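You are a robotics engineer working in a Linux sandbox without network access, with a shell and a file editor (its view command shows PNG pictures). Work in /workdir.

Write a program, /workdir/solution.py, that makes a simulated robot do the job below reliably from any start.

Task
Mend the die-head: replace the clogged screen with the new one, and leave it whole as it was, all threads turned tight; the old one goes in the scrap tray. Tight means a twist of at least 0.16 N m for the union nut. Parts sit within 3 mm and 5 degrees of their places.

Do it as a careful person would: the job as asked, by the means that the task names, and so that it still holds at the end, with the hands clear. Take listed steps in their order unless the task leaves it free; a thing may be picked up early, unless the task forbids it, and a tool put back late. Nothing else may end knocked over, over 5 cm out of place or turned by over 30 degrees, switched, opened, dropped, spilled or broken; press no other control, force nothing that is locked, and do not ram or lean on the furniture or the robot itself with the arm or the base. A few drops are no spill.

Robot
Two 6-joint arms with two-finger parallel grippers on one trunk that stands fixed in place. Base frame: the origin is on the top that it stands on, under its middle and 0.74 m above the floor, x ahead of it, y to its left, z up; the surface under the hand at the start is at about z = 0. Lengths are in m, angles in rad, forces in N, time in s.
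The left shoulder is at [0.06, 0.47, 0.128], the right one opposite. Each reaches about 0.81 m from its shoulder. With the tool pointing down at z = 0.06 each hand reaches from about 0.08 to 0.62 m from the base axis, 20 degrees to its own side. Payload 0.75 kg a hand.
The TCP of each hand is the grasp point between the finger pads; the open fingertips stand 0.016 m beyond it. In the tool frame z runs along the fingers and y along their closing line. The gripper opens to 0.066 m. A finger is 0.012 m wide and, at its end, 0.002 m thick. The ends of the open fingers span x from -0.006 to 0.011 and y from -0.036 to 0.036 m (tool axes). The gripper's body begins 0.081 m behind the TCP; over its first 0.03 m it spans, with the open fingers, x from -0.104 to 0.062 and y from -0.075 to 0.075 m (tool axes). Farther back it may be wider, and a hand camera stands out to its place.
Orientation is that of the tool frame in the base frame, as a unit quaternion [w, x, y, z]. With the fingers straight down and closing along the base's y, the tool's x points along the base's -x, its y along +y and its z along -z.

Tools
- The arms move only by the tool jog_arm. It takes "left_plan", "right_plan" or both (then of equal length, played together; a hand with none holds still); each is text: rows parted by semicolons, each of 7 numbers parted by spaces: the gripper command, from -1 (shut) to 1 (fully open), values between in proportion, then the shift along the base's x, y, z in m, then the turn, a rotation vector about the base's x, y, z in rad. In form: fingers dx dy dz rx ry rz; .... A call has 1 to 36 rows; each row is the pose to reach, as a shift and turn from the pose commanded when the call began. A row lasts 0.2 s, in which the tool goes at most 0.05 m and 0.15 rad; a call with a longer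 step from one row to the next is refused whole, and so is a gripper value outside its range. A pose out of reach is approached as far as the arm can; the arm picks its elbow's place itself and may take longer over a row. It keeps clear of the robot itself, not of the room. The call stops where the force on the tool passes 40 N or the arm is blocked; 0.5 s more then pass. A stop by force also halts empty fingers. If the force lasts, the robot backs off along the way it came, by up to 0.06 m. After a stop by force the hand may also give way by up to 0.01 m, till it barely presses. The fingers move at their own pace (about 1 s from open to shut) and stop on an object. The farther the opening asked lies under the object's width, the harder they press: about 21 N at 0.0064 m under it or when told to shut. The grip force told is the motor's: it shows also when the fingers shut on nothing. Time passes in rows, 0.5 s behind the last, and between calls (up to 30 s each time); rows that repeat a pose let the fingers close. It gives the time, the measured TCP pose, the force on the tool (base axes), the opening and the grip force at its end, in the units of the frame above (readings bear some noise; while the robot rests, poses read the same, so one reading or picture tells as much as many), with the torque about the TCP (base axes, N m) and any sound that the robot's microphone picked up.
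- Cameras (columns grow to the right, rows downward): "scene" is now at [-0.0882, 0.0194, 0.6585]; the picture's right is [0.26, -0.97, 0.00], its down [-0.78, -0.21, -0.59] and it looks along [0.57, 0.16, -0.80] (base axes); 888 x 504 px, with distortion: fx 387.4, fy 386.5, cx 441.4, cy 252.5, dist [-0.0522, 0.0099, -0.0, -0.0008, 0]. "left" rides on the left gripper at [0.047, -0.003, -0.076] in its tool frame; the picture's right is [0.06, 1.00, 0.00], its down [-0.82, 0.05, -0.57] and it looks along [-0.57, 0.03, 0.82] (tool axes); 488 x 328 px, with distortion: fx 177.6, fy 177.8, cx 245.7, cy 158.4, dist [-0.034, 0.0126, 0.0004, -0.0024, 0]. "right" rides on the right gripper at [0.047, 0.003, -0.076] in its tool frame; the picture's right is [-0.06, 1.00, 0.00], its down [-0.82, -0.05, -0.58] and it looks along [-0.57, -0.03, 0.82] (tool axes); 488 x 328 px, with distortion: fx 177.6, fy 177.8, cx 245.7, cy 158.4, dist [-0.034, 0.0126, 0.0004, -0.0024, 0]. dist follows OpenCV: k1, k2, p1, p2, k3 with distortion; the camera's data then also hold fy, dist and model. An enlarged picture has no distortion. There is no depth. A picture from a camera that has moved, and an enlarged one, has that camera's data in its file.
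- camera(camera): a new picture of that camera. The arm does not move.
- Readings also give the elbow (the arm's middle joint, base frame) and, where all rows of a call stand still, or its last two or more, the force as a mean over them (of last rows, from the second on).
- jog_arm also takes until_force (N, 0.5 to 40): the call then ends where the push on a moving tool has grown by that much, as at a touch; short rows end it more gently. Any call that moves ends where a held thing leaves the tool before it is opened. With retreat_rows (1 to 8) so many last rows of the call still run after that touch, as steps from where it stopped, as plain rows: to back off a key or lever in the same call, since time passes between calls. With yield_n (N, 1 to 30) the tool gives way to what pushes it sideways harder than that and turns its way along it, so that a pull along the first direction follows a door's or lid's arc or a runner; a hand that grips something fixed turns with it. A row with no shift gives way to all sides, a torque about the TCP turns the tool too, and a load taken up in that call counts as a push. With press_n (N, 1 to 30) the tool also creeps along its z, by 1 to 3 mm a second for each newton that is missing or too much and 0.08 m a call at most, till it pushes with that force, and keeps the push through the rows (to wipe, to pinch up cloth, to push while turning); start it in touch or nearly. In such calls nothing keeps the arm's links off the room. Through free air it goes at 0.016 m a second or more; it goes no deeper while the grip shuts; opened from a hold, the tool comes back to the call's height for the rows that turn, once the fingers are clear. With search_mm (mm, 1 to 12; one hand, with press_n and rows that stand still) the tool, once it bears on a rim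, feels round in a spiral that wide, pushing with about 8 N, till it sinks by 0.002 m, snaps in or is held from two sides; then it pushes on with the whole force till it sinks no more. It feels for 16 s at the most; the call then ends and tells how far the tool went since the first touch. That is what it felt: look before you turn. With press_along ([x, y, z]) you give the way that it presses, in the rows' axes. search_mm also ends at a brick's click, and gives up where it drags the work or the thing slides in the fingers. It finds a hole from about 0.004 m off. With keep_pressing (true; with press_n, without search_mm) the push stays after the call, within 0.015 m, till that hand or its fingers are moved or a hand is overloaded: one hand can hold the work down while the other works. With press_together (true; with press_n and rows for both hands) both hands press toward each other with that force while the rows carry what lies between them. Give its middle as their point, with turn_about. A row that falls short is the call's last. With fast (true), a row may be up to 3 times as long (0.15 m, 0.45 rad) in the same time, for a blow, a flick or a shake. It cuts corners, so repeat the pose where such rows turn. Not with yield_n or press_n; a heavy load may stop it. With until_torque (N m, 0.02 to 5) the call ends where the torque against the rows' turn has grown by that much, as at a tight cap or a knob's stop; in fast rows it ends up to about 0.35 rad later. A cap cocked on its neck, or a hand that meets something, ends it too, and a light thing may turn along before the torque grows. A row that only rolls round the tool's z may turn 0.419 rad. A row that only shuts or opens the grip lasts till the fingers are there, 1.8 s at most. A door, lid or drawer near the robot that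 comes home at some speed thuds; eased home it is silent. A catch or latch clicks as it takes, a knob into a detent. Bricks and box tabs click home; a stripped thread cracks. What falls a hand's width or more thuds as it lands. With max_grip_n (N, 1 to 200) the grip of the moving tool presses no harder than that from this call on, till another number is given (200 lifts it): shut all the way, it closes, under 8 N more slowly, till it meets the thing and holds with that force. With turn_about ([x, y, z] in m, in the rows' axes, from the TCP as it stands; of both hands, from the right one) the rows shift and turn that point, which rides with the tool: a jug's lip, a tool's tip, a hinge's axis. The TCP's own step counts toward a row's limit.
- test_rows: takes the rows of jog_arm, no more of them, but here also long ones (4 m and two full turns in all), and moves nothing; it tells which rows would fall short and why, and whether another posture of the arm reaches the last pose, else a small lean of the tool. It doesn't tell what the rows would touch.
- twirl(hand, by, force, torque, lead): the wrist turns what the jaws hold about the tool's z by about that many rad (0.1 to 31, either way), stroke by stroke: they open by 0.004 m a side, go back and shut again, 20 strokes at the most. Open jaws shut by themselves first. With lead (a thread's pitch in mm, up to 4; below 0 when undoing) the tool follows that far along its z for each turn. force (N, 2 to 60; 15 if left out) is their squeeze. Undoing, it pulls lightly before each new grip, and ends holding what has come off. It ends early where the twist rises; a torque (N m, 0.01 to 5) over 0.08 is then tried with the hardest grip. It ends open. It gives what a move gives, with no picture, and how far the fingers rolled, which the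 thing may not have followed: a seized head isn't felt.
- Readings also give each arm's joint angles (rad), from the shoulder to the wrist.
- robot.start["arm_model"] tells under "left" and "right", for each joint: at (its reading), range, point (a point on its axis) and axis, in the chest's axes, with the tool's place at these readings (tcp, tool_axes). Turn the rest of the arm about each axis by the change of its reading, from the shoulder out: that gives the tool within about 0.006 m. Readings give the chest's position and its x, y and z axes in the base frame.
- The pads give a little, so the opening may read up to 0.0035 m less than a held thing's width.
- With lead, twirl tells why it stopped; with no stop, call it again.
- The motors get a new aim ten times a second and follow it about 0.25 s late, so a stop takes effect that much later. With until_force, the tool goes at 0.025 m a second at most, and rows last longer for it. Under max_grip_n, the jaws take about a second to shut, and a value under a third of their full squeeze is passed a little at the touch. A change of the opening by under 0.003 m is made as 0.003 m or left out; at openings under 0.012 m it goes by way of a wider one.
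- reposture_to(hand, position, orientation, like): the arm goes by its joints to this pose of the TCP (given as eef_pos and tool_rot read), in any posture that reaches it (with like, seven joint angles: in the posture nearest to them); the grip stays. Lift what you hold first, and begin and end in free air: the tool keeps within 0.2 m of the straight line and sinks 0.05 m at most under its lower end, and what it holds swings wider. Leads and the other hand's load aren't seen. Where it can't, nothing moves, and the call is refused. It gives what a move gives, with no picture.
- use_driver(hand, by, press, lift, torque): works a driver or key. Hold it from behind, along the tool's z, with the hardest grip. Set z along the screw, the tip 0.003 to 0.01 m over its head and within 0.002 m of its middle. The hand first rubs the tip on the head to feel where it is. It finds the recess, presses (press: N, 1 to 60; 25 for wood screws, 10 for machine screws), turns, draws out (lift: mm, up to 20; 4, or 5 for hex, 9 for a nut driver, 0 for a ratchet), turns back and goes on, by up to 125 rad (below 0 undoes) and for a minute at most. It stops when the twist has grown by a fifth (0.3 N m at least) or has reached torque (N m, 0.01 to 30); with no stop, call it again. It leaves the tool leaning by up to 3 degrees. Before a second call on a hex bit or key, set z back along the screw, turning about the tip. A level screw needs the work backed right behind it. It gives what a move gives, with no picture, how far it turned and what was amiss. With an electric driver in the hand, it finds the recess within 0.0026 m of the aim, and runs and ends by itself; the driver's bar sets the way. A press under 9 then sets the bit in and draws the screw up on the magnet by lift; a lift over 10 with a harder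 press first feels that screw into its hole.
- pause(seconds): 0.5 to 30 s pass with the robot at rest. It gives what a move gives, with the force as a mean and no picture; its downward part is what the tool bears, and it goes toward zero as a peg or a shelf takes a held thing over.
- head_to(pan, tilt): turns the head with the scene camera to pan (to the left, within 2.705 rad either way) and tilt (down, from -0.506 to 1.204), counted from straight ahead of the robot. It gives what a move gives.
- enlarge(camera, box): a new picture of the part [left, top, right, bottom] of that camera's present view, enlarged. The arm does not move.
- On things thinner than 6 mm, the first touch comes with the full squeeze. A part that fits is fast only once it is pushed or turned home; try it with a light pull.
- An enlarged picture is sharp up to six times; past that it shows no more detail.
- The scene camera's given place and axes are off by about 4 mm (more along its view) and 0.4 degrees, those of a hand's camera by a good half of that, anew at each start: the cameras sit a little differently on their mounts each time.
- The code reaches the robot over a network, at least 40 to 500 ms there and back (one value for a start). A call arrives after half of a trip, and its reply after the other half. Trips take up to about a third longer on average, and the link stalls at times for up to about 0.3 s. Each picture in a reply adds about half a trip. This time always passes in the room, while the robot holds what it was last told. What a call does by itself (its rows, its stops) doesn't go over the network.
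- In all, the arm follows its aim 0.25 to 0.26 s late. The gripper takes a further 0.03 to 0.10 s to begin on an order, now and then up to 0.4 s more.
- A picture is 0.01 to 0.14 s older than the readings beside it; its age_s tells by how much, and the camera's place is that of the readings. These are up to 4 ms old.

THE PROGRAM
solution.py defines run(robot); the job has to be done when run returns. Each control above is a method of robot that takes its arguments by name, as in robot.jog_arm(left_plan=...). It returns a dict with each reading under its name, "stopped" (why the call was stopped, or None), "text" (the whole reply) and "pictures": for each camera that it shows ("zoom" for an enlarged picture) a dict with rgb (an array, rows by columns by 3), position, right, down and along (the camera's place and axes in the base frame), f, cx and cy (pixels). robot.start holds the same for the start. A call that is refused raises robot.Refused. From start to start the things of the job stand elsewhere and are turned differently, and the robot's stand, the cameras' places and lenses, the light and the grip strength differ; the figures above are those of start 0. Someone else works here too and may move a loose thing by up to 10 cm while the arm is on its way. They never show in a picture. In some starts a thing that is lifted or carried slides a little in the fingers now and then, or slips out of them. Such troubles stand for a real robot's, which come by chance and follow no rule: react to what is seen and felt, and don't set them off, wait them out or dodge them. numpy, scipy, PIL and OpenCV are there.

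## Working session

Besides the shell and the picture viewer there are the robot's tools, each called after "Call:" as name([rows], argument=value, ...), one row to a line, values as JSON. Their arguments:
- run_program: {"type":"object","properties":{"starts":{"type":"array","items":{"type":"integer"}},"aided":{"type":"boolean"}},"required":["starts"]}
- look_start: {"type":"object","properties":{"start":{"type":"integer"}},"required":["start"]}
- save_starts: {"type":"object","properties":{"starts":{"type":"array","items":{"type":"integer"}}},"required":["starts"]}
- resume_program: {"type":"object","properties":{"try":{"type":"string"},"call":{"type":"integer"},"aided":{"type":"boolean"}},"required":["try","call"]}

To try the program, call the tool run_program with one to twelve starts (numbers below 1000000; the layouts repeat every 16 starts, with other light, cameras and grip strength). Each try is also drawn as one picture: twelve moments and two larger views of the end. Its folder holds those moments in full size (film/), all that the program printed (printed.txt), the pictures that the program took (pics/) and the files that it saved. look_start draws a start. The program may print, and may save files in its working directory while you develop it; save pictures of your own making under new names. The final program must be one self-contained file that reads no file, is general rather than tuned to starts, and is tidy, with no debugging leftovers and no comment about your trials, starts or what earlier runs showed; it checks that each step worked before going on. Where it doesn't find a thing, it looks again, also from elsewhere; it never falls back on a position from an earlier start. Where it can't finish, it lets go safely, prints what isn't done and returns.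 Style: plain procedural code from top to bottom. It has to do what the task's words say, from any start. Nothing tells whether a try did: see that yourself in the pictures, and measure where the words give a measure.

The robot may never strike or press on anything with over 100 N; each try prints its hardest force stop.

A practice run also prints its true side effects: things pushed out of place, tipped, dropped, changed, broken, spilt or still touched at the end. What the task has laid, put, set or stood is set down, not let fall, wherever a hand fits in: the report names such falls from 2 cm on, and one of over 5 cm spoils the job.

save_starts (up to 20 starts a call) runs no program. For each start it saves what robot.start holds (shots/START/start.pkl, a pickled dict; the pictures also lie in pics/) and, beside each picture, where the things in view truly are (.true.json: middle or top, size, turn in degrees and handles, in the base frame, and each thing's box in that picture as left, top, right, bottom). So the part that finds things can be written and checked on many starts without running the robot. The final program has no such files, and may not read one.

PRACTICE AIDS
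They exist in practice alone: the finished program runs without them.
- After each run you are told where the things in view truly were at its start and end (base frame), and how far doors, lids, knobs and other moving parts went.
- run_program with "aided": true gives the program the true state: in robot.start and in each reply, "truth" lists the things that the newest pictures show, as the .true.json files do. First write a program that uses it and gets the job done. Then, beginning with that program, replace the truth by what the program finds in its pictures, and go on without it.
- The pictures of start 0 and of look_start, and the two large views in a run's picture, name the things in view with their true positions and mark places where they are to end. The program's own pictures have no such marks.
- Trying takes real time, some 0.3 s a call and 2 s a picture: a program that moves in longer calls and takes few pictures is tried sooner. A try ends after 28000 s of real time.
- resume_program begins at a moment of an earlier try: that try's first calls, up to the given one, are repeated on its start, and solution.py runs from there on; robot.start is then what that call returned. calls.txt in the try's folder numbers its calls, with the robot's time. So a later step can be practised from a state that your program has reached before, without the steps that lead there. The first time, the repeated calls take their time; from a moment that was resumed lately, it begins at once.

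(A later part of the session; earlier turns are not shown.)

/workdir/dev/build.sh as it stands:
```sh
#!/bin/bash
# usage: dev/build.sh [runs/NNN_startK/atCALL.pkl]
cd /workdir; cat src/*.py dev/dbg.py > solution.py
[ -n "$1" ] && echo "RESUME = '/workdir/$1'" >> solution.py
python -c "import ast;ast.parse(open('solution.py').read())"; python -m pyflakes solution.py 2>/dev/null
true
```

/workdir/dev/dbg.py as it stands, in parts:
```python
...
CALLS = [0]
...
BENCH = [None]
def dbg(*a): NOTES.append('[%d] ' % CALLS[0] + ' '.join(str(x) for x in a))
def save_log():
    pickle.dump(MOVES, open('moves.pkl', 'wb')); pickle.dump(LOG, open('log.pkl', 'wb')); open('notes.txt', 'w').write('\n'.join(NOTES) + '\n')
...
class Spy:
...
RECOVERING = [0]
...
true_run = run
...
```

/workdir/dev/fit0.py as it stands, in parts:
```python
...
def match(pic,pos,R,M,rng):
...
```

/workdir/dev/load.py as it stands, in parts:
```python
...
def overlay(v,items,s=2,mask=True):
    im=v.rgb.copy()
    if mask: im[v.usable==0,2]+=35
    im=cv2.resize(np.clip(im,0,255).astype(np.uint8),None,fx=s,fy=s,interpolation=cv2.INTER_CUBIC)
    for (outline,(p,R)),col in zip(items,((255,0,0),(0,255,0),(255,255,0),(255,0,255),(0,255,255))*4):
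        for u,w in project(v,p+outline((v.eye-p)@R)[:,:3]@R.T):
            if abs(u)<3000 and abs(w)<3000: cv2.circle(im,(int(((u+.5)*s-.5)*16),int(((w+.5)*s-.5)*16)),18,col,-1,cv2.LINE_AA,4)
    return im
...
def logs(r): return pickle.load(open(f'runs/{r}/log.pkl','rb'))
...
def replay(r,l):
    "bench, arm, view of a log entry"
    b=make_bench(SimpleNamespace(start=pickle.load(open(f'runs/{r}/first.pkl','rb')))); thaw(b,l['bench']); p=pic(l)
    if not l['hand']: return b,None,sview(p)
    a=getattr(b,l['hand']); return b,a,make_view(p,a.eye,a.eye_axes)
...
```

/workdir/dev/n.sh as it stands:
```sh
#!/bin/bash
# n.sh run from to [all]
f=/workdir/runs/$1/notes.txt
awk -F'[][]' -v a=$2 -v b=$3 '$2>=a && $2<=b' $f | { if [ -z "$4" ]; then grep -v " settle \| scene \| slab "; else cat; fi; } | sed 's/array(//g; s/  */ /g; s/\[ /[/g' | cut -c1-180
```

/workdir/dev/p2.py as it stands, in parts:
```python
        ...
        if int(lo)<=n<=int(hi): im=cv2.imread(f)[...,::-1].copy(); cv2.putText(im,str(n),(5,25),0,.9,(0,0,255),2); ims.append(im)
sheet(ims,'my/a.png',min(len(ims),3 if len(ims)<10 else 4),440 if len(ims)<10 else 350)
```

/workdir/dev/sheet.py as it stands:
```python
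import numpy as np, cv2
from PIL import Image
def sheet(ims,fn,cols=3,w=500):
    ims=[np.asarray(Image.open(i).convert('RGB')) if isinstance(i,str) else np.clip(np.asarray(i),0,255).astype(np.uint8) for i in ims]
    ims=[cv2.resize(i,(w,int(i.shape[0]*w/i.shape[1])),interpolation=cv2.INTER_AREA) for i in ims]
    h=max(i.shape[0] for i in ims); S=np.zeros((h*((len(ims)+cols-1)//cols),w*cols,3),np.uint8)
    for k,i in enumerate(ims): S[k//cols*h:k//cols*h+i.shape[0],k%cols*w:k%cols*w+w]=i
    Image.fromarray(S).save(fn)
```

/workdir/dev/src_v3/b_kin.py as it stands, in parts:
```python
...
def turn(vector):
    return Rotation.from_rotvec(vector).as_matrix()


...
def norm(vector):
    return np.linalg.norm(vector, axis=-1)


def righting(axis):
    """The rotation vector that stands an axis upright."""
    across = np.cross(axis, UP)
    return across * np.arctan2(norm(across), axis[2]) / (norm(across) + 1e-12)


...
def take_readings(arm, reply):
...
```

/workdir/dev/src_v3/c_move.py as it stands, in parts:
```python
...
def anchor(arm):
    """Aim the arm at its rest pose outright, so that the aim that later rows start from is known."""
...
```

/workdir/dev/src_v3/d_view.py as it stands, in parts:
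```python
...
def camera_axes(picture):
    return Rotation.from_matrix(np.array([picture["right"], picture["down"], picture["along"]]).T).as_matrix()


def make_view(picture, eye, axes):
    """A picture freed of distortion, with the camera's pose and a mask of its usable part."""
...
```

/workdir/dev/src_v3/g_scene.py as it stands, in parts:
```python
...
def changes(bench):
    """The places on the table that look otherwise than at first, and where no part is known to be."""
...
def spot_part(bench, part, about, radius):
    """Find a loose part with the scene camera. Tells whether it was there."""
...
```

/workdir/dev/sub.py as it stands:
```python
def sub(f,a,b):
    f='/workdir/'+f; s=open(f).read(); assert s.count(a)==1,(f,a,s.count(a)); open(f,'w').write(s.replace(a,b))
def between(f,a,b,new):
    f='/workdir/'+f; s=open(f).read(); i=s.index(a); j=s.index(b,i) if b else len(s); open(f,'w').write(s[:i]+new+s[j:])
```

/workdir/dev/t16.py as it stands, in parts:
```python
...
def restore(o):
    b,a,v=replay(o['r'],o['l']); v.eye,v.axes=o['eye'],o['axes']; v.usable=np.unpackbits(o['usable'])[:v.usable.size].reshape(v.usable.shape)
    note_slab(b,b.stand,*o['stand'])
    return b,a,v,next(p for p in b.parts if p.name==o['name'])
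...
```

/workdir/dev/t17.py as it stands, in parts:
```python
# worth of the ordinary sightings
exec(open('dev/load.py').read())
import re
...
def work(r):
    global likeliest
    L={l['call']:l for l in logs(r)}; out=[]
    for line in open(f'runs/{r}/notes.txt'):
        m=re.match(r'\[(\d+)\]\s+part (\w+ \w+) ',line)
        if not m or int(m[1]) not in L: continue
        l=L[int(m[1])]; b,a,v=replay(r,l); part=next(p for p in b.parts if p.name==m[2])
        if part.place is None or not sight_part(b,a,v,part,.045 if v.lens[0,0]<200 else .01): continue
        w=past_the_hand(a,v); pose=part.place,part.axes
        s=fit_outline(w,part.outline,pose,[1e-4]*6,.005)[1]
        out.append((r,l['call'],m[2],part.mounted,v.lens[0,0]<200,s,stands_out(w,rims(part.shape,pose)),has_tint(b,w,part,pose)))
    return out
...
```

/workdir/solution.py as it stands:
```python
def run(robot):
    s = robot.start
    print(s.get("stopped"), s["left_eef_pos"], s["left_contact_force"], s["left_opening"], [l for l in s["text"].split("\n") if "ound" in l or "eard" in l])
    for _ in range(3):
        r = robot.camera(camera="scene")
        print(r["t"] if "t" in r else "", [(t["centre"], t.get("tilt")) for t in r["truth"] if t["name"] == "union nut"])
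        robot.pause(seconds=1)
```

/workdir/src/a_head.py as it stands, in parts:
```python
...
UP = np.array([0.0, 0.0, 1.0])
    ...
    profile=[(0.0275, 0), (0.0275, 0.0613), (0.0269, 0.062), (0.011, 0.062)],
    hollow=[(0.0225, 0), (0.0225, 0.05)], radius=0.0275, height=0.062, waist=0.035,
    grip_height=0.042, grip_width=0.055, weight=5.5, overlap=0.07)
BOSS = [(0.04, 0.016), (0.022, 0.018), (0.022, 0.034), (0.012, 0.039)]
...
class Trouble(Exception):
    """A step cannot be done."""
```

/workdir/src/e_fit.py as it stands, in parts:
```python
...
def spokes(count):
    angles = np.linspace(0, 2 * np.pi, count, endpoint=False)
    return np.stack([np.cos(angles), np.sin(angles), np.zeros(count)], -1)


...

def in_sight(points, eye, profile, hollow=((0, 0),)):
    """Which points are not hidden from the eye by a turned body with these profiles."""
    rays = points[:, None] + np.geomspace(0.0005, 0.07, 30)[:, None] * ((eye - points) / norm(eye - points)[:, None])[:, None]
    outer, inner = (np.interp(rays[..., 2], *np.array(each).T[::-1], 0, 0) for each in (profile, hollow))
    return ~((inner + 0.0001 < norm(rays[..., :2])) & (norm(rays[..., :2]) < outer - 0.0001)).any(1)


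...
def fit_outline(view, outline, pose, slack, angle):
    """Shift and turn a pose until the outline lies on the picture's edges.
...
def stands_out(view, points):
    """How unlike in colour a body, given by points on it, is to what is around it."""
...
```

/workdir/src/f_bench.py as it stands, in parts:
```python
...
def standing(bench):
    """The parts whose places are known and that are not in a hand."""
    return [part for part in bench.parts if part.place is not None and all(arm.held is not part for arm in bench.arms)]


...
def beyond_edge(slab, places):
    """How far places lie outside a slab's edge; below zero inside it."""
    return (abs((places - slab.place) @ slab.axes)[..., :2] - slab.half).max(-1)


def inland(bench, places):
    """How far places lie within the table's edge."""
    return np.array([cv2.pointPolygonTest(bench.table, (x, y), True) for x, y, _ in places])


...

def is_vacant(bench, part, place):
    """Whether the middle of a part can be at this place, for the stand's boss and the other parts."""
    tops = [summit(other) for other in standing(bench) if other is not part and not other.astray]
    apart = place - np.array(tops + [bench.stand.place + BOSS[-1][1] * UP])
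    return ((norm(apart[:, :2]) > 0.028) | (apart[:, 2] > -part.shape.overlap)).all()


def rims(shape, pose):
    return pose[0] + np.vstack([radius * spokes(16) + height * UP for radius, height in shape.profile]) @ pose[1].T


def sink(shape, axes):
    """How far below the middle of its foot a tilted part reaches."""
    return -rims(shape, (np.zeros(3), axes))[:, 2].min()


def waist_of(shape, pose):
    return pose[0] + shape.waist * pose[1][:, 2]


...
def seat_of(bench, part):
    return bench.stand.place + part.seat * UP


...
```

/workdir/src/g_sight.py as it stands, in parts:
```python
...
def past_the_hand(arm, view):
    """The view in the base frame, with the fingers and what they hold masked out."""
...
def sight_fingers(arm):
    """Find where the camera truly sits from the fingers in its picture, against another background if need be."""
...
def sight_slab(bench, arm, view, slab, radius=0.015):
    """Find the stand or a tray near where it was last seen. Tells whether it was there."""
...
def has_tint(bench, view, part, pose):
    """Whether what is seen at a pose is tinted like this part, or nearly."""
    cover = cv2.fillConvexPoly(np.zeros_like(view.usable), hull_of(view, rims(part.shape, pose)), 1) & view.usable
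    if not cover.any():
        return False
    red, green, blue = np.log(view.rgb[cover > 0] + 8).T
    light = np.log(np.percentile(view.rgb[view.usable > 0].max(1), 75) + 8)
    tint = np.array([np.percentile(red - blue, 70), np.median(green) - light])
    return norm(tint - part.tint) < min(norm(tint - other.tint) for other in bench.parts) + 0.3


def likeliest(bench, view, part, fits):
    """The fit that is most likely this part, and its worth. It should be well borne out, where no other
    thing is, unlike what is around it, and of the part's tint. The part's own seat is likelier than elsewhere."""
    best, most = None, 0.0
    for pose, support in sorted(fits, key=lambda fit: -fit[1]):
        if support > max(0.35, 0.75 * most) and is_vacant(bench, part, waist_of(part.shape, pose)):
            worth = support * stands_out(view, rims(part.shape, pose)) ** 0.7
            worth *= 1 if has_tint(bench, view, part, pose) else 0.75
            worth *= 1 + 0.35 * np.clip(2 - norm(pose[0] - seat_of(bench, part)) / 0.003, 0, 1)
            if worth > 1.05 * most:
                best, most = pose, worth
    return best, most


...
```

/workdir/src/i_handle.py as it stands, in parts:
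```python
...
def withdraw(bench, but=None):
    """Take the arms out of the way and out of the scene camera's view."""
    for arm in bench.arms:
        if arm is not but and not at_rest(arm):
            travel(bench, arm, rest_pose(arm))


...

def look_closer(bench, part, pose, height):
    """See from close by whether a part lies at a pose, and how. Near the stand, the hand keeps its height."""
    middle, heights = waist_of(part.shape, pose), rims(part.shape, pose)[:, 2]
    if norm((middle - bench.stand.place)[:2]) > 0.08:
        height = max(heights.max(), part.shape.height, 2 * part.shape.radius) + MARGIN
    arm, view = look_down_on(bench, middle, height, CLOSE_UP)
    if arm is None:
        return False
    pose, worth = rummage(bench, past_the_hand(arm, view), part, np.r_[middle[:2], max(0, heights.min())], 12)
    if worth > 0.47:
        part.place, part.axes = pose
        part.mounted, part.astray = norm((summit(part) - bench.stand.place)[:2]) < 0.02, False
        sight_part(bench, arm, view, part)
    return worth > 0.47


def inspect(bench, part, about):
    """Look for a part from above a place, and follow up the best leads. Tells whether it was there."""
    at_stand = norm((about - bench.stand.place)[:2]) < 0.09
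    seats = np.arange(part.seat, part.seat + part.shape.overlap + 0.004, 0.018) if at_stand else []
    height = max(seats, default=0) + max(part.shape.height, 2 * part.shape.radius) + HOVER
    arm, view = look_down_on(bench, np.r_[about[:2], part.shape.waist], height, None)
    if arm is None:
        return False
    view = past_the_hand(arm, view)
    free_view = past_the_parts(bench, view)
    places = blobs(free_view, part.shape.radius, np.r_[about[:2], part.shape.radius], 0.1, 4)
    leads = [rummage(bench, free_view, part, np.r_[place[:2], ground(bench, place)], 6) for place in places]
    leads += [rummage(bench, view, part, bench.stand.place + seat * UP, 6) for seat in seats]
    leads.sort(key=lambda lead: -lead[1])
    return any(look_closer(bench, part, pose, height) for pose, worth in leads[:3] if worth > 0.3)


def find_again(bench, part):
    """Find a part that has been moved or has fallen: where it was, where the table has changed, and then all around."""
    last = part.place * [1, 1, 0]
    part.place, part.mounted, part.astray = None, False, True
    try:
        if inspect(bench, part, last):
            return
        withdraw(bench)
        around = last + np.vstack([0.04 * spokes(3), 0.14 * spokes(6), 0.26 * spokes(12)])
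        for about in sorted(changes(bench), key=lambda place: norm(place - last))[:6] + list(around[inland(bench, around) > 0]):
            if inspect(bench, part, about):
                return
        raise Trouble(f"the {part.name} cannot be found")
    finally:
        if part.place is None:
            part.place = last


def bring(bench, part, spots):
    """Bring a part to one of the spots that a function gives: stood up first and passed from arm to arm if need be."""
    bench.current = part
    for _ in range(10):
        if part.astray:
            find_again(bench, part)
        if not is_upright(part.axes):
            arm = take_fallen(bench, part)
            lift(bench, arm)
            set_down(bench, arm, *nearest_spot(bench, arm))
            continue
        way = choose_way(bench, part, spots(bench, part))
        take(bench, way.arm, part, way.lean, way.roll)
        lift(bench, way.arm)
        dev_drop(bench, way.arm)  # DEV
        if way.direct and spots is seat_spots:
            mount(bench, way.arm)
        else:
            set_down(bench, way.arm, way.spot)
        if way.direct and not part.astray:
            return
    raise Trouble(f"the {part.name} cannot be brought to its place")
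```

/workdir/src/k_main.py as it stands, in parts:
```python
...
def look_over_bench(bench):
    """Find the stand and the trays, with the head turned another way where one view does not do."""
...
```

```bash
cd /workdir; cat > /tmp/e.py <<'EOF'
exec(open('/workdir/dev/sub.py').read())
sub('src/a_head.py','(0.0225, 0.05)]','(0.0225, 0.056)]')
sub('src/e_fit.py','''def in_sight(points''','''def radius_at(profile, heights):
    return np.interp(heights, *np.array(profile).T[::-1], 0, 0)


def in_sight(points''')
sub('src/e_fit.py','''(np.interp(rays[..., 2], *np.array(each).T[::-1], 0, 0) for each in (profile, hollow))''','''radius_at(profile, rays[..., 2]), radius_at(hollow, rays[..., 2])''')
between('src/f_bench.py','def is_vacant','def rims','''def can_rest(bench, part, pose):
    """Whether a part can be at this pose without floating, and without running through the boss or another part."""
    shape, (place, axes) = part.shape, pose
    if place[2] - sink(shape, axes) > 0.035 and (axes[2, 2] < 0.75 or norm((place - bench.stand.place)[:2]) > 0.03):
        return False
    heights = np.linspace(0.001, shape.height - 0.001, 9)
    wall = place + circles(zip((radius_at(shape.profile, heights) + radius_at(shape.hollow, heights)) / 2, heights)) @ axes.T
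    others = [other for other in standing(bench) if other is not part and not other.astray]
    bodies = [((wall - other.place) @ other.axes, other.shape.profile) for other in others]
    for points, profile in bodies + [(wall - bench.stand.place, BOSS)]:
        core = radius_at(profile, points[:, 2:] + [-0.004, 0.004]).min(1) - 0.002
        if (norm(points[:, :2]) < core).any():
            return False
    return True


def circles(profile):
    return np.vstack([radius * spokes(16) + height * UP for radius, height in profile])


''')
sub('src/f_bench.py','np.vstack([radius * spokes(16) + height * UP for radius, height in shape.profile]) @','circles(shape.profile) @')
sub('src/g_sight.py','is_vacant(bench, part, waist_of(part.shape, pose))','can_rest(bench, part, pose)')
sub('src/g_sight.py','''It should be well borne out, where no other
    thing is, unlike what''','''It should be well borne out, where the part
    can rest, unlike what''')
sub('src/g_sight.py','''    """Whether what is seen at a pose is tinted like this part, or nearly."""''','''    """Whether what is seen at a pose is tinted like this part, or nearly, and not teal like the stand."""''')
sub('src/g_sight.py','''    return norm(tint - part.tint) < min(norm(tint - other.tint) for other in bench.parts) + 0.3''',
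'''    nearest = min(norm(tint - other.tint) for other in bench.parts)
    return norm(tint - part.tint) < nearest + 0.3 and np.mean(green - red > 0.25) < 0.12''')
sub('src/i_handle.py','def look_closer(bench, part, pose, height):','def look_closer(bench, part, pose, height, enough):')
sub('src/i_handle.py','    if worth > 0.47:','    if worth > enough:')
sub('src/i_handle.py','return worth > 0.47','return worth > enough')
sub('src/i_handle.py','def inspect(bench, part, about):','def inspect(bench, part, about, enough):')
sub('src/i_handle.py','look_closer(bench, part, pose, height) for pose, worth in leads[:3] if worth > 0.3)','look_closer(bench, part, pose, height, enough) for pose, worth in leads[:3] if worth > 0.6 * enough)')
between('src/i_handle.py','def find_again','def bring','''def places_to_search(bench, last):
    """Where to look for a part, and how sure to be of it: where it was, where the table has changed, then all around."""
    yield last, 0.6
    withdraw(bench)
    changed = sorted(changes(bench), key=lambda place: norm(place - last))[:6]
    yield from ((place, 0.6) for place in changed)
    around = last + np.vstack([0.04 * spokes(3), 0.14 * spokes(6), 0.26 * spokes(12)])
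    yield from ((place, 0.47) for place in [last, *changed, *around[inland(bench, around) > 0]])


def find_again(bench, part):
    """Find a part that has been moved or has fallen."""
    last = part.place * [1, 1, 0]
    part.place, part.mounted, part.astray = None, False, True
    try:
        if not any(inspect(bench, part, about, enough) for about, enough in places_to_search(bench, last)):
            raise Trouble(f"the {part.name} cannot be found")
    finally:
        if part.place is None:
            part.place = last


''')
EOF
python /tmp/e.py
cat > dev/t18.py <<'EOF'
import sys; sys.argv=sys.argv[:1]
exec(open('dev/t16.py').read())
F=pickle.load(open('my/feats.pkl','rb')); np.set_printoptions(precision=2)
R={}
for o,f in zip(C,F):
    if not len(f) or o['r']=='027_start12' and o['call']>322: continue
    b,a,v,part=restore(o)
    ok=(f[:,1]<.008)&(f[:,2]<12); far=(f[:,1]>.035)
    for tag,m in (('true',ok),('false',far)):
        if m.any(): R.setdefault(('wide' if o['wide'] else 'close',o['name'],tag),[]).append(likeliest(b,v,part,[x for x,k in zip(o['fits'],m) if k])[1])
for k in sorted(R): print(k,len(R[k]),np.percentile(R[k],[0,10,50] if k[2]=='true' else [50,90,100]))
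EOF
python dev/t18.py; sed -i 's/has_tint(b,w,part,pose)))/has_tint(b,w,part,pose) and can_rest(b,part,pose)))/' dev/t17.py;  OMP_NUM_THREADS=1 python dev/t17.py 026 | sed 's/ s \[.*tint/ tint/'
```

```text
('close', 'breaker plate', 'false') 4 [0.15 0.21 0.23]
('close', 'breaker plate', 'true') 6 [0.75 0.76 0.78]
('close', 'clogged screen', 'false') 8 [0.19 0.23 0.29]
('close', 'clogged screen', 'true') 3 [0.79 0.79 0.8 ]
('close', 'new screen', 'false') 26 [0.24 0.31 0.35]
('close', 'new screen', 'true') 19 [0.52 0.68 0.74]
('close', 'strand die', 'false') 14 [0.21 0.24 0.26]
('close', 'strand die', 'true') 9 [0.   0.53 0.82]
('close', 'union nut', 'false') 47 [0.14 0.28 0.4 ]
('close', 'union nut', 'true') 10 [0.24 0.27 0.35]
('wide', 'breaker plate', 'false') 15 [0.55 0.64 0.68]
('wide', 'breaker plate', 'true') 15 [0.51 0.53 0.6 ]
('wide', 'clogged screen', 'false') 17 [0.28 0.36 0.37]
('wide', 'clogged screen', 'true') 7 [0.17 0.17 0.71]
('wide', 'new screen', 'false') 61 [0.35 0.45 0.55]
('wide', 'new screen', 'true') 28 [0.3  0.37 0.67]
('wide', 'strand die', 'false') 35 [0.2  0.29 0.44]
('wide', 'strand die', 'true') 9 [0.   0.27 0.41]
('wide', 'union nut', 'false') 339 [0.04 0.34 0.6 ]
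('wide', 'union nut', 'true') 7 [0.26 0.26 0.29]
('breaker plate', False, np.False_) 20 tint 1.00 ('026_start9', 242)
('breaker plate', False, np.True_) 7 tint 1.00 ('026_start6', 329)
('breaker plate', True, np.False_) 19 tint 1.00 ('026_start1', 209)
('breaker plate', True, np.True_) 6 tint 1.00 ('026_start1', 205)
('clogged screen', False, np.False_) 6 tint 1.00 ('026_start7', 253)
('clogged screen', True, np.False_) 12 tint 1.00 ('026_start9', 248)
('clogged screen', True, np.True_) 7 tint 0.86 ('026_start8', 234)
('new screen', False, np.False_) 59 tint 1.00 ('026_start8', 259)
('new screen', False, np.True_) 17 tint 0.94 ('026_start7', 13)
('new screen', True, np.False_) 6 tint 1.00 ('026_start1', 275)
('strand die', False, np.False_) 18 tint 1.00 ('026_start7', 313)
('strand die', False, np.True_) 6 tint 1.00 ('026_start8', 309)
('strand die', True, np.False_) 24 tint 1.00 ('026_start13', 160)
('strand die', True, np.True_) 6 tint 1.00 ('026_start1', 182)
('union nut', False, np.False_) 18 tint 1.00 ('026_start13', 319)
('union nut', False, np.True_) 7 tint 1.00 ('026_start7', 348)
('union nut', True, np.False_) 280 tint 1.00 ('026_start7', 505)
('union nut', True, np.True_) 18 tint 1.00 ('026_start7', 62)
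```

```bash
cd /workdir
cat > dev/r31.py <<'EOF'
def hand_resume(run_name, start, last):
    global run, dev_resume
    import json, glob
    def dev_resume(bench, steps):
        BENCH[0] = bench; r = bench.robot.pause(seconds=.5)
        for a in bench.arms: take_readings(a, r); anchor(a); sight_fingers(a)
        f = sorted(glob.glob(f'/workdir/runs/{run_name}/pics/*_scene.png'))[1]
        p = json.load(open(f[:-3] + 'json')); p['rgb'] = cv2.imread(f)[..., ::-1]
        bench.first_view, bench.gaze = make_view(p, np.array(p['position']), camera_axes(p)), dict(pan=0, tilt=1.15)
        look_over_bench(bench)
        bench.old.mounted = False; spot_part(bench, bench.old, bench.scrap.place, .12)
        bench.new.place, bench.new.mounted = seat_of(bench, bench.new), True
        bench.nut.place, bench.nut.mounted, bench.nut.astray, bench.current = np.array(last), False, True, bench.nut
        RECOVERING[0] = 1
        return steps[4:5]
    def run(robot):
        robot = Spy(robot); robot.start = pickle.load(open(f'/workdir/shots/{start}/start.pkl', 'rb')); pickle.dump(robot.start, open('first.pkl', 'wb'))
        try: true_run(robot); print('ENDED', CALLS[0], 't', robot.t)
        except Exception as e: dbg(traceback.format_exc()); print('CRASH', CALLS[0], repr(e))
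        finally: save_log()
EOF
dev/build.sh; cat dev/r31.py >> solution.py; echo "hand_resume('031_start100', 100, [.554, .288, .12])" >> solution.py
```

```text
(no output)
```

Call:
resume_program(try="031_start100", call=393, aided=true)

```text
start 100: the program ran to its end; ended at 1210 s after 200 calls; force stops 0; side effects: none; picture: runs/034_start100/film.png
truly, at the start (base frame, m): die head stand middle [0.557, 0.259, 0.02], turned 72.0 degrees; new screen middle [0.565, -0.187, 0.015], turned -78.0 degrees; strand die middle [0.557, 0.259, 0.083], turned 72.0 degrees; union nut middle [0.557, 0.259, 0.053], turned 72.0 degrees; scrap tray top [0.574, 0.019, 0.004], turned 143.0 degrees; die head leaflet middle [0.206, 0.019, 0.133], turned 93.0 degrees; spares tray middle [0.515, -0.248, 0.006], turned 93.0 degrees; scrap tray middle [0.574, 0.019, 0.006], turned 143.0 degrees
truly, at the end (base frame, m): die head stand middle [0.557, 0.259, 0.02], turned 72.0 degrees; new screen middle [0.557, 0.259, 0.045], turned -72.0 degrees; breaker plate middle [0.557, 0.259, 0.061], turned 74.0 degrees; strand die middle [0.557, 0.259, 0.083], turned 72.0 degrees; union nut middle [0.557, 0.259, 0.061], turned -2.0 degrees; clogged screen middle [0.546, 0.045, 0.015], turned 54.0 degrees; scrap tray top [0.574, 0.019, 0.004], turned 143.0 degrees; scrap tray middle [0.574, 0.019, 0.006], turned 143.0 degrees; die head leaflet middle [0.205, 0.019, 0.133], turned 93.0 degrees; spares tray middle [0.515, -0.248, 0.006], turned 93.0 degrees
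The new screen is in, the union nut is tight, and the clogged screen is in the scrap tray.
ENDED 200 t 1209.4
```

```bash
cd /workdir; dev/n.sh 034_start100 10 175 | grep -v "aim\|None\|down\|travel" | awk '!/rummage/ || $NF>0.33' | cut -c1-130; dev/build.sh; cat dev/r31.py >> solution.py; echo "hand_resume('031_start109', 109, [.1, .27, .12])" >> solution.py
```

```text
[14] rummage union nut [503.5 232. 12. ] ([498.4, 223. , 67.6]), [34., 88., -35.])) 0.34
[17] changes [[801.4 -355.2 12. ]
[20] rummage union nut [530.2 317.6 12. ] ([516. , 281.1, 41.4]), [32., 95., 5.])) 0.34
[20] rummage union nut [502.7 235.1 12. ] ([513.7, 278.5, 37.3]), [-27., -87., 40.])) 0.43
[23] rummage union nut [504.1 247.9 12.3] ([516.6, 268.6, 39.6]), [-31., -93., 20.])) 0.4
[26] rummage union nut [528.8 314.8 12. ] ([563.2, 297.9, 39.2]), [-92., 35., -20.])) 0.44
[29] rummage union nut [531.1 310.2 0.6] ([524.6, 280.5, 26.8]), [28., 95., 12.])) 0.4
[32] rummage union nut [599.9 300.5 12. ] ([554.2, 307.4, 35.4]), [82., -31., 48.])) 0.42
[32] rummage union nut [539.4 322.5 12. ] ([524.3, 282.5, 39.1]), [38., 92., 9.])) 0.35
[38] rummage union nut [335. 80.5 0. ] ([302.3, 82.3, 28.8]), [100., -7., -1.])) 0.54
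[38] rummage union nut [274.5 9. 0. ] ([240.7, -9.3, 52.8]), [67., 59., -45.])) 0.37
[38] rummage union nut [324. 124.5 0. ] ([361.3, 104.9, 29.7]), [-99., -2., -11.])) 0.38
[41] rummage union nut [337.2 79.7 0.9] ([302.4, 85.9, 28.9]), [99., -16., -1.])) 0.57
[44] rummage union nut [326.5 104.1 0. ] ([302.9, 92.3, 36.8]), [94., -28., -18.])) 0.47
[52] rummage union nut [85.9 740.6 0. ] ([85.1, 717. , 13.8]), [-0., 63., 78.])) 0.42
[52] rummage union nut [8.9 702.1 0. ] ([17. , 740.1, 54.6]), [-2., -86., -51.])) 0.41
[62] rummage union nut [503.5 232. 12. ] ([519.2, 272.3, 35.8]), [-26., -88., 40.])) 0.39
[65] rummage union nut [510.2 241.5 10.8] ([538.2, 225.6, 52.3]), [-92., 26., -29.])) 0.38
[68] rummage union nut [529. 309.7 14.6] ([520.4, 281. , 39.2]), [29., 95., 14.])) 0.41
[71] rummage union nut [502.7 235.1 12. ] ([516. , 277.2, 37.4]), [-29., -87., 41.])) 0.43
[74] rummage union nut [505.9 246.8 12.6] ([537.2, 227.5, 57. ]), [-92., 25., -30.])) 0.38
[77] rummage union nut [527.5 313.4 14.5] ([520.2, 280.9, 39.9]), [30., 95., 13.])) 0.4
[80] rummage union nut [528.8 314.8 12. ] ([562.1, 298.8, 42.6]), [-92., 32., -21.])) 0.47
[83] rummage union nut [529.7 310. 3.3] ([523.9, 282.2, 29.3]), [29., 95., 14.])) 0.4
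[86] rummage union nut [599.9 300.5 12. ] ([555. , 306.8, 33.8]), [82., -30., 48.])) 0.37
[92] rummage union nut [543.1 303. 12.1] ([521.8, 280.8, 36. ]), [28., 95., 14.])) 0.39
[95] rummage union nut [335. 80.5 0. ] ([361.3, 83.2, 34.1]), [-100., -5., -7.])) 0.53
[95] rummage union nut [324. 124.5 0. ] ([336.9, 140.5, 26.2]), [-9., -92., 39.])) 0.34
[98] rummage union nut [326.4 81.6 2.7] ([301.9, 88. , 29.5]), [98., -19., -0.])) 0.51
[98] part union nut [303.5 84.6 27.3] [56.7 -8.1] rise 1.5 [-0.7 -1.9 -0. ] 0.67
[101] rummage strand die [560.2 258.2 66. ] ([560.2, 258.1, 64.4]), [-2., 2., 100.])) 0.95
[104] rummage strand die [560.1 258.3 63.8] ([559.6, 259. , 65.1]), [-3., 1., 100.])) 1.03
[104] part strand die [559.5 259.1 65.2] [-1.4 0.3] rise 1.6 [-0.7 -1.5 -0. ] 1.03
[104] fallen union nut left room 20 [-53. 8. -85.] [14. 99. -0.]
[110] part union nut [302.4 85.2 27.3] [56.7 -8.3] rise 1.5 [-0.7 -1.5 -0. ] 0.66
[112] part union nut [302.9 85.4 27.2] [56.6 -8.5] rise 1.6 [-0.7 -1.5 -0. ] 0.67
[116] part union nut [302.2 85.8 27.3] [56.7 -8.4] rise 0.9 [-0.7 -1.5 -0. ] 0.58
[118] part union nut [301.8 85.9 27.3] [56.7 -8.1] rise 1.1 [-0.7 -1.5 -0. ] 0.59
[119] shut t 1107.3 p [347.8 78.9 35.9] F [14.4, -15.5, -0.5] open 0.0544 27.2
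[119] truth [('union nut', [0.332, 0.079, 0.027], 82.0, 90)]
[121] held [34.9 0.1 31.7] [-48.5 0. ] 0.64 0.0544
[123] held [35.2 0.1 31.6] [-48.8 0.1] 0.75 0.0544
[130] truth [('union nut', [0.378, 0.161, 0.031], -23.0, 0)]
[134] rummage union nut [392.1 159.5 0. ] ([380.6, 160.4, -1.3]), [-0., 2., 100.])) 0.88
[134] rummage union nut [271.1 110. 0. ] ([230.8, 125.6, 25.3]), [65., -67., 37.])) 0.35
[137] rummage union nut [380.5 161. 0. ] ([380.5, 161. , -0.6]), [-1., 1., 100.])) 0.77
[137] part union nut [379.7 161.9 0. ] [-0. 0.] rise 1.9 [-0.6 -0.9 0. ] 0.78
[137] way union nut left 0.2 0.0 [559.3 259.3 30. ] ease 36 True
[140] part union nut [379.8 162.1 -0. ] [0. -0.] rise 2.2 [-0.4 -1.1 0. ] 0.81
[142] part union nut [379.2 162. 0. ] [-0. -0.] rise 1.6 [-0.6 -0.9 0. ] 0.81
[144] part union nut [379.4 161.8 0. ] [-0. -0.] rise 1.7 [-0.7 -0.9 0. ] 0.88
[145] shut t 1155.8 p [379.2 161. 57.8] F [0.5, 0.3, 5.5] open 0.0547 26.8
[145] truth [('union nut', [0.378, 0.16, 0.031], -23.0, 0)]
[147] held [11.6 0.2 56.7] [-10.9 -0.2] 0.89 0.0547
[149] held [11.8 0.2 56.5] [-11.1 -0.1] 0.82 0.0547
[149] off axis [0.3 1.2 117. ] [0.5 0.1]
[149] truth [('die head stand', [0.557, 0.259, 0.02], 72.0, 0), ('union nut', [0.558, 0.26, 0.148], -2.0, 0)]
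[151] held [11.6 0.2 56.6] [-10.9 -0.1] 0.86 0.0547
[151] off axis [-1.1 0.7 111.8] [0.2 0.1]
[151] truth [('die head stand', [0.557, 0.259, 0.02], 72.0, 0), ('union nut', [0.557, 0.259, 0.143], -3.0, 0)]
[157] held [11.5 0.2 56.6] [-10.9 -0.2] 0.85 0.0547
[157] off axis [-1.5 0.1 103. ] [0.2 -0.1]
[157] truth [('die head stand', [0.557, 0.259, 0.02], 72.0, 0), ('union nut', [0.556, 0.259, 0.134], -2.0, 0)]
[163] held [11.8 0.2 56.5] [-11. -0.1] 0.86 0.0547
[163] off axis [-0.2 1.4 105.8] [0.3 -0.2]
[163] truth [('die head stand', [0.557, 0.259, 0.02], 72.0, 0), ('union nut', [0.558, 0.26, 0.137], -3.0, 0)]
[169] held [11.6 0.2 56.6] [-10.9 -0.1] 0.85 0.0547
[169] off axis [-2. -1.2 103.6] [0. 0.2]
[169] truth [('die head stand', [0.557, 0.259, 0.02], 72.0, 0), ('union nut', [0.556, 0.258, 0.135], -3.0, 0)]
[174] held [11.6 0.2 56.6] [-10.9 -0.1] 0.85 0.0547
[174] off axis [0.1 0.2 104.7] [0.2 -0.1]
[174] truth [('die head stand', [0.557, 0.259, 0.02], 72.0, 0), ('union nut', [0.558, 0.259, 0.136], -2.0, 0)]
```

Call:
resume_program(try="031_start109", call=453, aided=true)

```text
start 109: the program ran to its end; ended at 1420 s after 165 calls; force stops 0; side effects: none; picture: runs/035_start109/film.png
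truly, at the start (base frame, m): die head stand middle [0.067, 0.247, 0.02], turned 90.0 degrees; new screen middle [0.062, -0.144, 0.015], turned -104.0 degrees; strand die middle [0.067, 0.247, 0.083], turned 90.0 degrees; union nut middle [0.067, 0.247, 0.053], turned 90.0 degrees; scrap tray top [0.183, 0.058, 0.004], turned -92.0 degrees
truly, at the end (base frame, m): die head stand middle [0.067, 0.248, 0.02], turned 90.0 degrees; strand die middle [0.067, 0.248, 0.083], turned 82.0 degrees; union nut middle [0.067, 0.248, 0.061], turned 8.0 degrees; clogged screen middle [0.185, 0.059, 0.015], turned 105.0 degrees; scrap tray top [0.183, 0.058, 0.004], turned -92.0 degrees; scrap tray middle [0.183, 0.058, 0.006], turned -92.0 degrees; die head leaflet middle [-0.198, 0.12, 0.133], turned 82.0 degrees; spares tray middle [0.1, -0.18, 0.006], turned 58.0 degrees
The new screen is in, the union nut is tight, and the clogged screen is in the scrap tray.
ENDED 165 t 1420.1
```

```bash
cd /workdir; dev/n.sh 035_start109 10 135 | grep -v "aim\|None\|down\|travel" | awk '!/rummage/ || $NF>0.4' | cut -c1-130
cat > dev/ov.py <<'EOF'
# ov.py run:call ... : overlay the best rummage fit of these calls
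exec(open('dev/load.py').read())
import re
ims=[]
for arg in sys.argv[1:]:
    r,c=arg.split(':'); l=next(l for l in logs(r) if l['call']==int(c)); best=None
    for line in open(f'runs/{r}/notes.txt'):
        m=re.match(r'\[%s\] rummage (\w+ \w+) \[[^\]]*\] \(array\(\[([^\]]*)\]\), array\(\[([^\]]*)\]\)\) (\S+)'%c,line)
        if m and (best is None or float(m[4])>float(best[4])): best=m
    b,a,v=replay(r,l); part=next(p for p in b.parts if p.name==best[1]); p=np.array(eval(best[2]))/1e3; ax=np.array(eval(best[3]))
    if beyond_edge(b.stand,p)<.03: sight_slab(b,a,v,b.stand,.03)
    v=past_the_hand(a,v); pose,s=fit_outline(v,part.outline,(p,turn(-righting(ax/norm(ax)))),[.003]*3+[.03,.03,1e-4],.01)
    im=overlay(v,[(part.outline,pose)],1); cv2.putText(im,'%s s%.2f o%.2f t%d'%(c,s,stands_out(v,rims(part.shape,pose)),has_tint(b,v,part,pose)),(5,20),0,.7,(0,0,255),2); ims.append(im)
sheet(ims,'my/a.png',min(3,len(ims)),460)
EOF
python dev/ov.py 034_start100:41 034_start100:98 034_start100:38 034_start100:29 034_start100:65 034_start100:68 && echo ok
```

```text
[17] changes [[308.8 476.4 12. ]
[26] rummage union nut [65.2 250. 30. ] ([68.7, 245.8, 40.3]), [3., 34., 94.])) 0.45
[38] rummage union nut [313.3 480.9 0. ] ([284.3, 495.4, 23.1]), [92., -39., 3.])) 0.73
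[41] rummage union nut [316.5 481.7 0. ] ([280.5, 493.7, 26.2]), [95., -33., 1.])) 0.47
[63] rummage union nut [43.3 298.3 8.2] ([68.7, 289.3, 36.2]), [-99., 6., 12.])) 0.44
[72] rummage union nut [42.2 293.3 15.2] ([69.5, 289.4, 40.8]), [-99., 4., 12.])) 0.46
[81] rummage union nut [66.6 246.5 30. ] ([62. , 239.4, 40.6]), [-7., 32., 95.])) 0.47
[84] rummage union nut [59.6 250.4 31.8] ([69. , 244.8, 40. ]), [-5., 41., 91.])) 0.42
[90] rummage union nut [318.8 480.9 0. ] ([284. , 496.3, 24.1]), [92., -39., 3.])) 0.72
[93] rummage union nut [316.1 482.5 0. ] ([283.4, 496.9, 24.7]), [91., -40., 4.])) 0.55
[93] part union nut [283.9 496.3 27.3] [52.8 -22.2] rise 3.6 [-0.1 0.1 0. ] 0.65
[96] rummage strand die [68.6 248.2 66. ] ([69. , 246. , 64.3]), [-1., 2., 100.])) 1.05
[99] rummage strand die [69. 246.1 63.9] ([69.4, 246.7, 64.3]), [-0., 1., 100.])) 1.11
[99] part strand die [69.3 246.6 64.3] [-0.1 0.3] rise 1.1 [-0.4 -0. 0. ] 1.1
[99] fallen union nut left room 20 [-59. 25. -76.] [39. 92. 0.]
[103] part union nut [281.6 495.9 27.3] [53.3 -21.1] rise 0.7 [-0.4 -0. 0. ] 0.68
[105] part union nut [281.9 496.8 27.7] [53.3 -21. ] rise 0.7 [-0.4 -0. 0. ] 0.73
[106] shut t 1335.6 p [325.4 478.5 33.2] F [5.3, -2.3, 3.2] open 0.0546 24.0
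[106] truth [('union nut', [0.311, 0.483, 0.027], 70.0, 90)]
[108] held [32.7 0.1 35.4] [-44.7 0.3] 0.74 0.0545
[110] held [38. -0.1 39. ] [-45.2 0.2] 0.7 0.0545
[120] part union nut [266.8 551. 0. ] [0. 0.] rise 1.8 [-0.1 -0.7 -0. ] 0.65
[120] truth [('union nut', [0.267, 0.551, 0.031], 117.0, 0)]
[121] way union nut left 0.0 0.0 [68.7 247.8 30. ] ease 40 True
[124] part union nut [266.1 551.1 0. ] [-0. 0.] rise 0.9 [-0.1 -0.6 -0. ] 0.8
[126] part union nut [266.5 550.9 0. ] [-0. -0.] rise 0.6 [-0.2 -0.4 -0. ] 0.75
[129] part union nut [266.2 550.7 0. ] [-0. -0.] rise 1.3 [-0.3 -0.2 0. ] 0.75
[130] shut t 1374.5 p [270.6 552. 58.9] F [-4.1, -0.5, 0.4] open 0.0547 23.6
[130] truth [('union nut', [0.267, 0.551, 0.031], 117.0, 0)]
[132] held [4.3 0.1 58.7] [0.4 0. ] 0.76 0.0547
[134] held [4.5 0.4 58.6] [0.2 -0.3] 0.76 0.0547
[134] off axis [2.8 -0.7 116.5] [-0.4 -0.5]
[134] truth [('die head stand', [0.067, 0.247, 0.02], 90.0, 0), ('union nut', [0.069, 0.246, 0.147], 8.0, 0)]
ok
```

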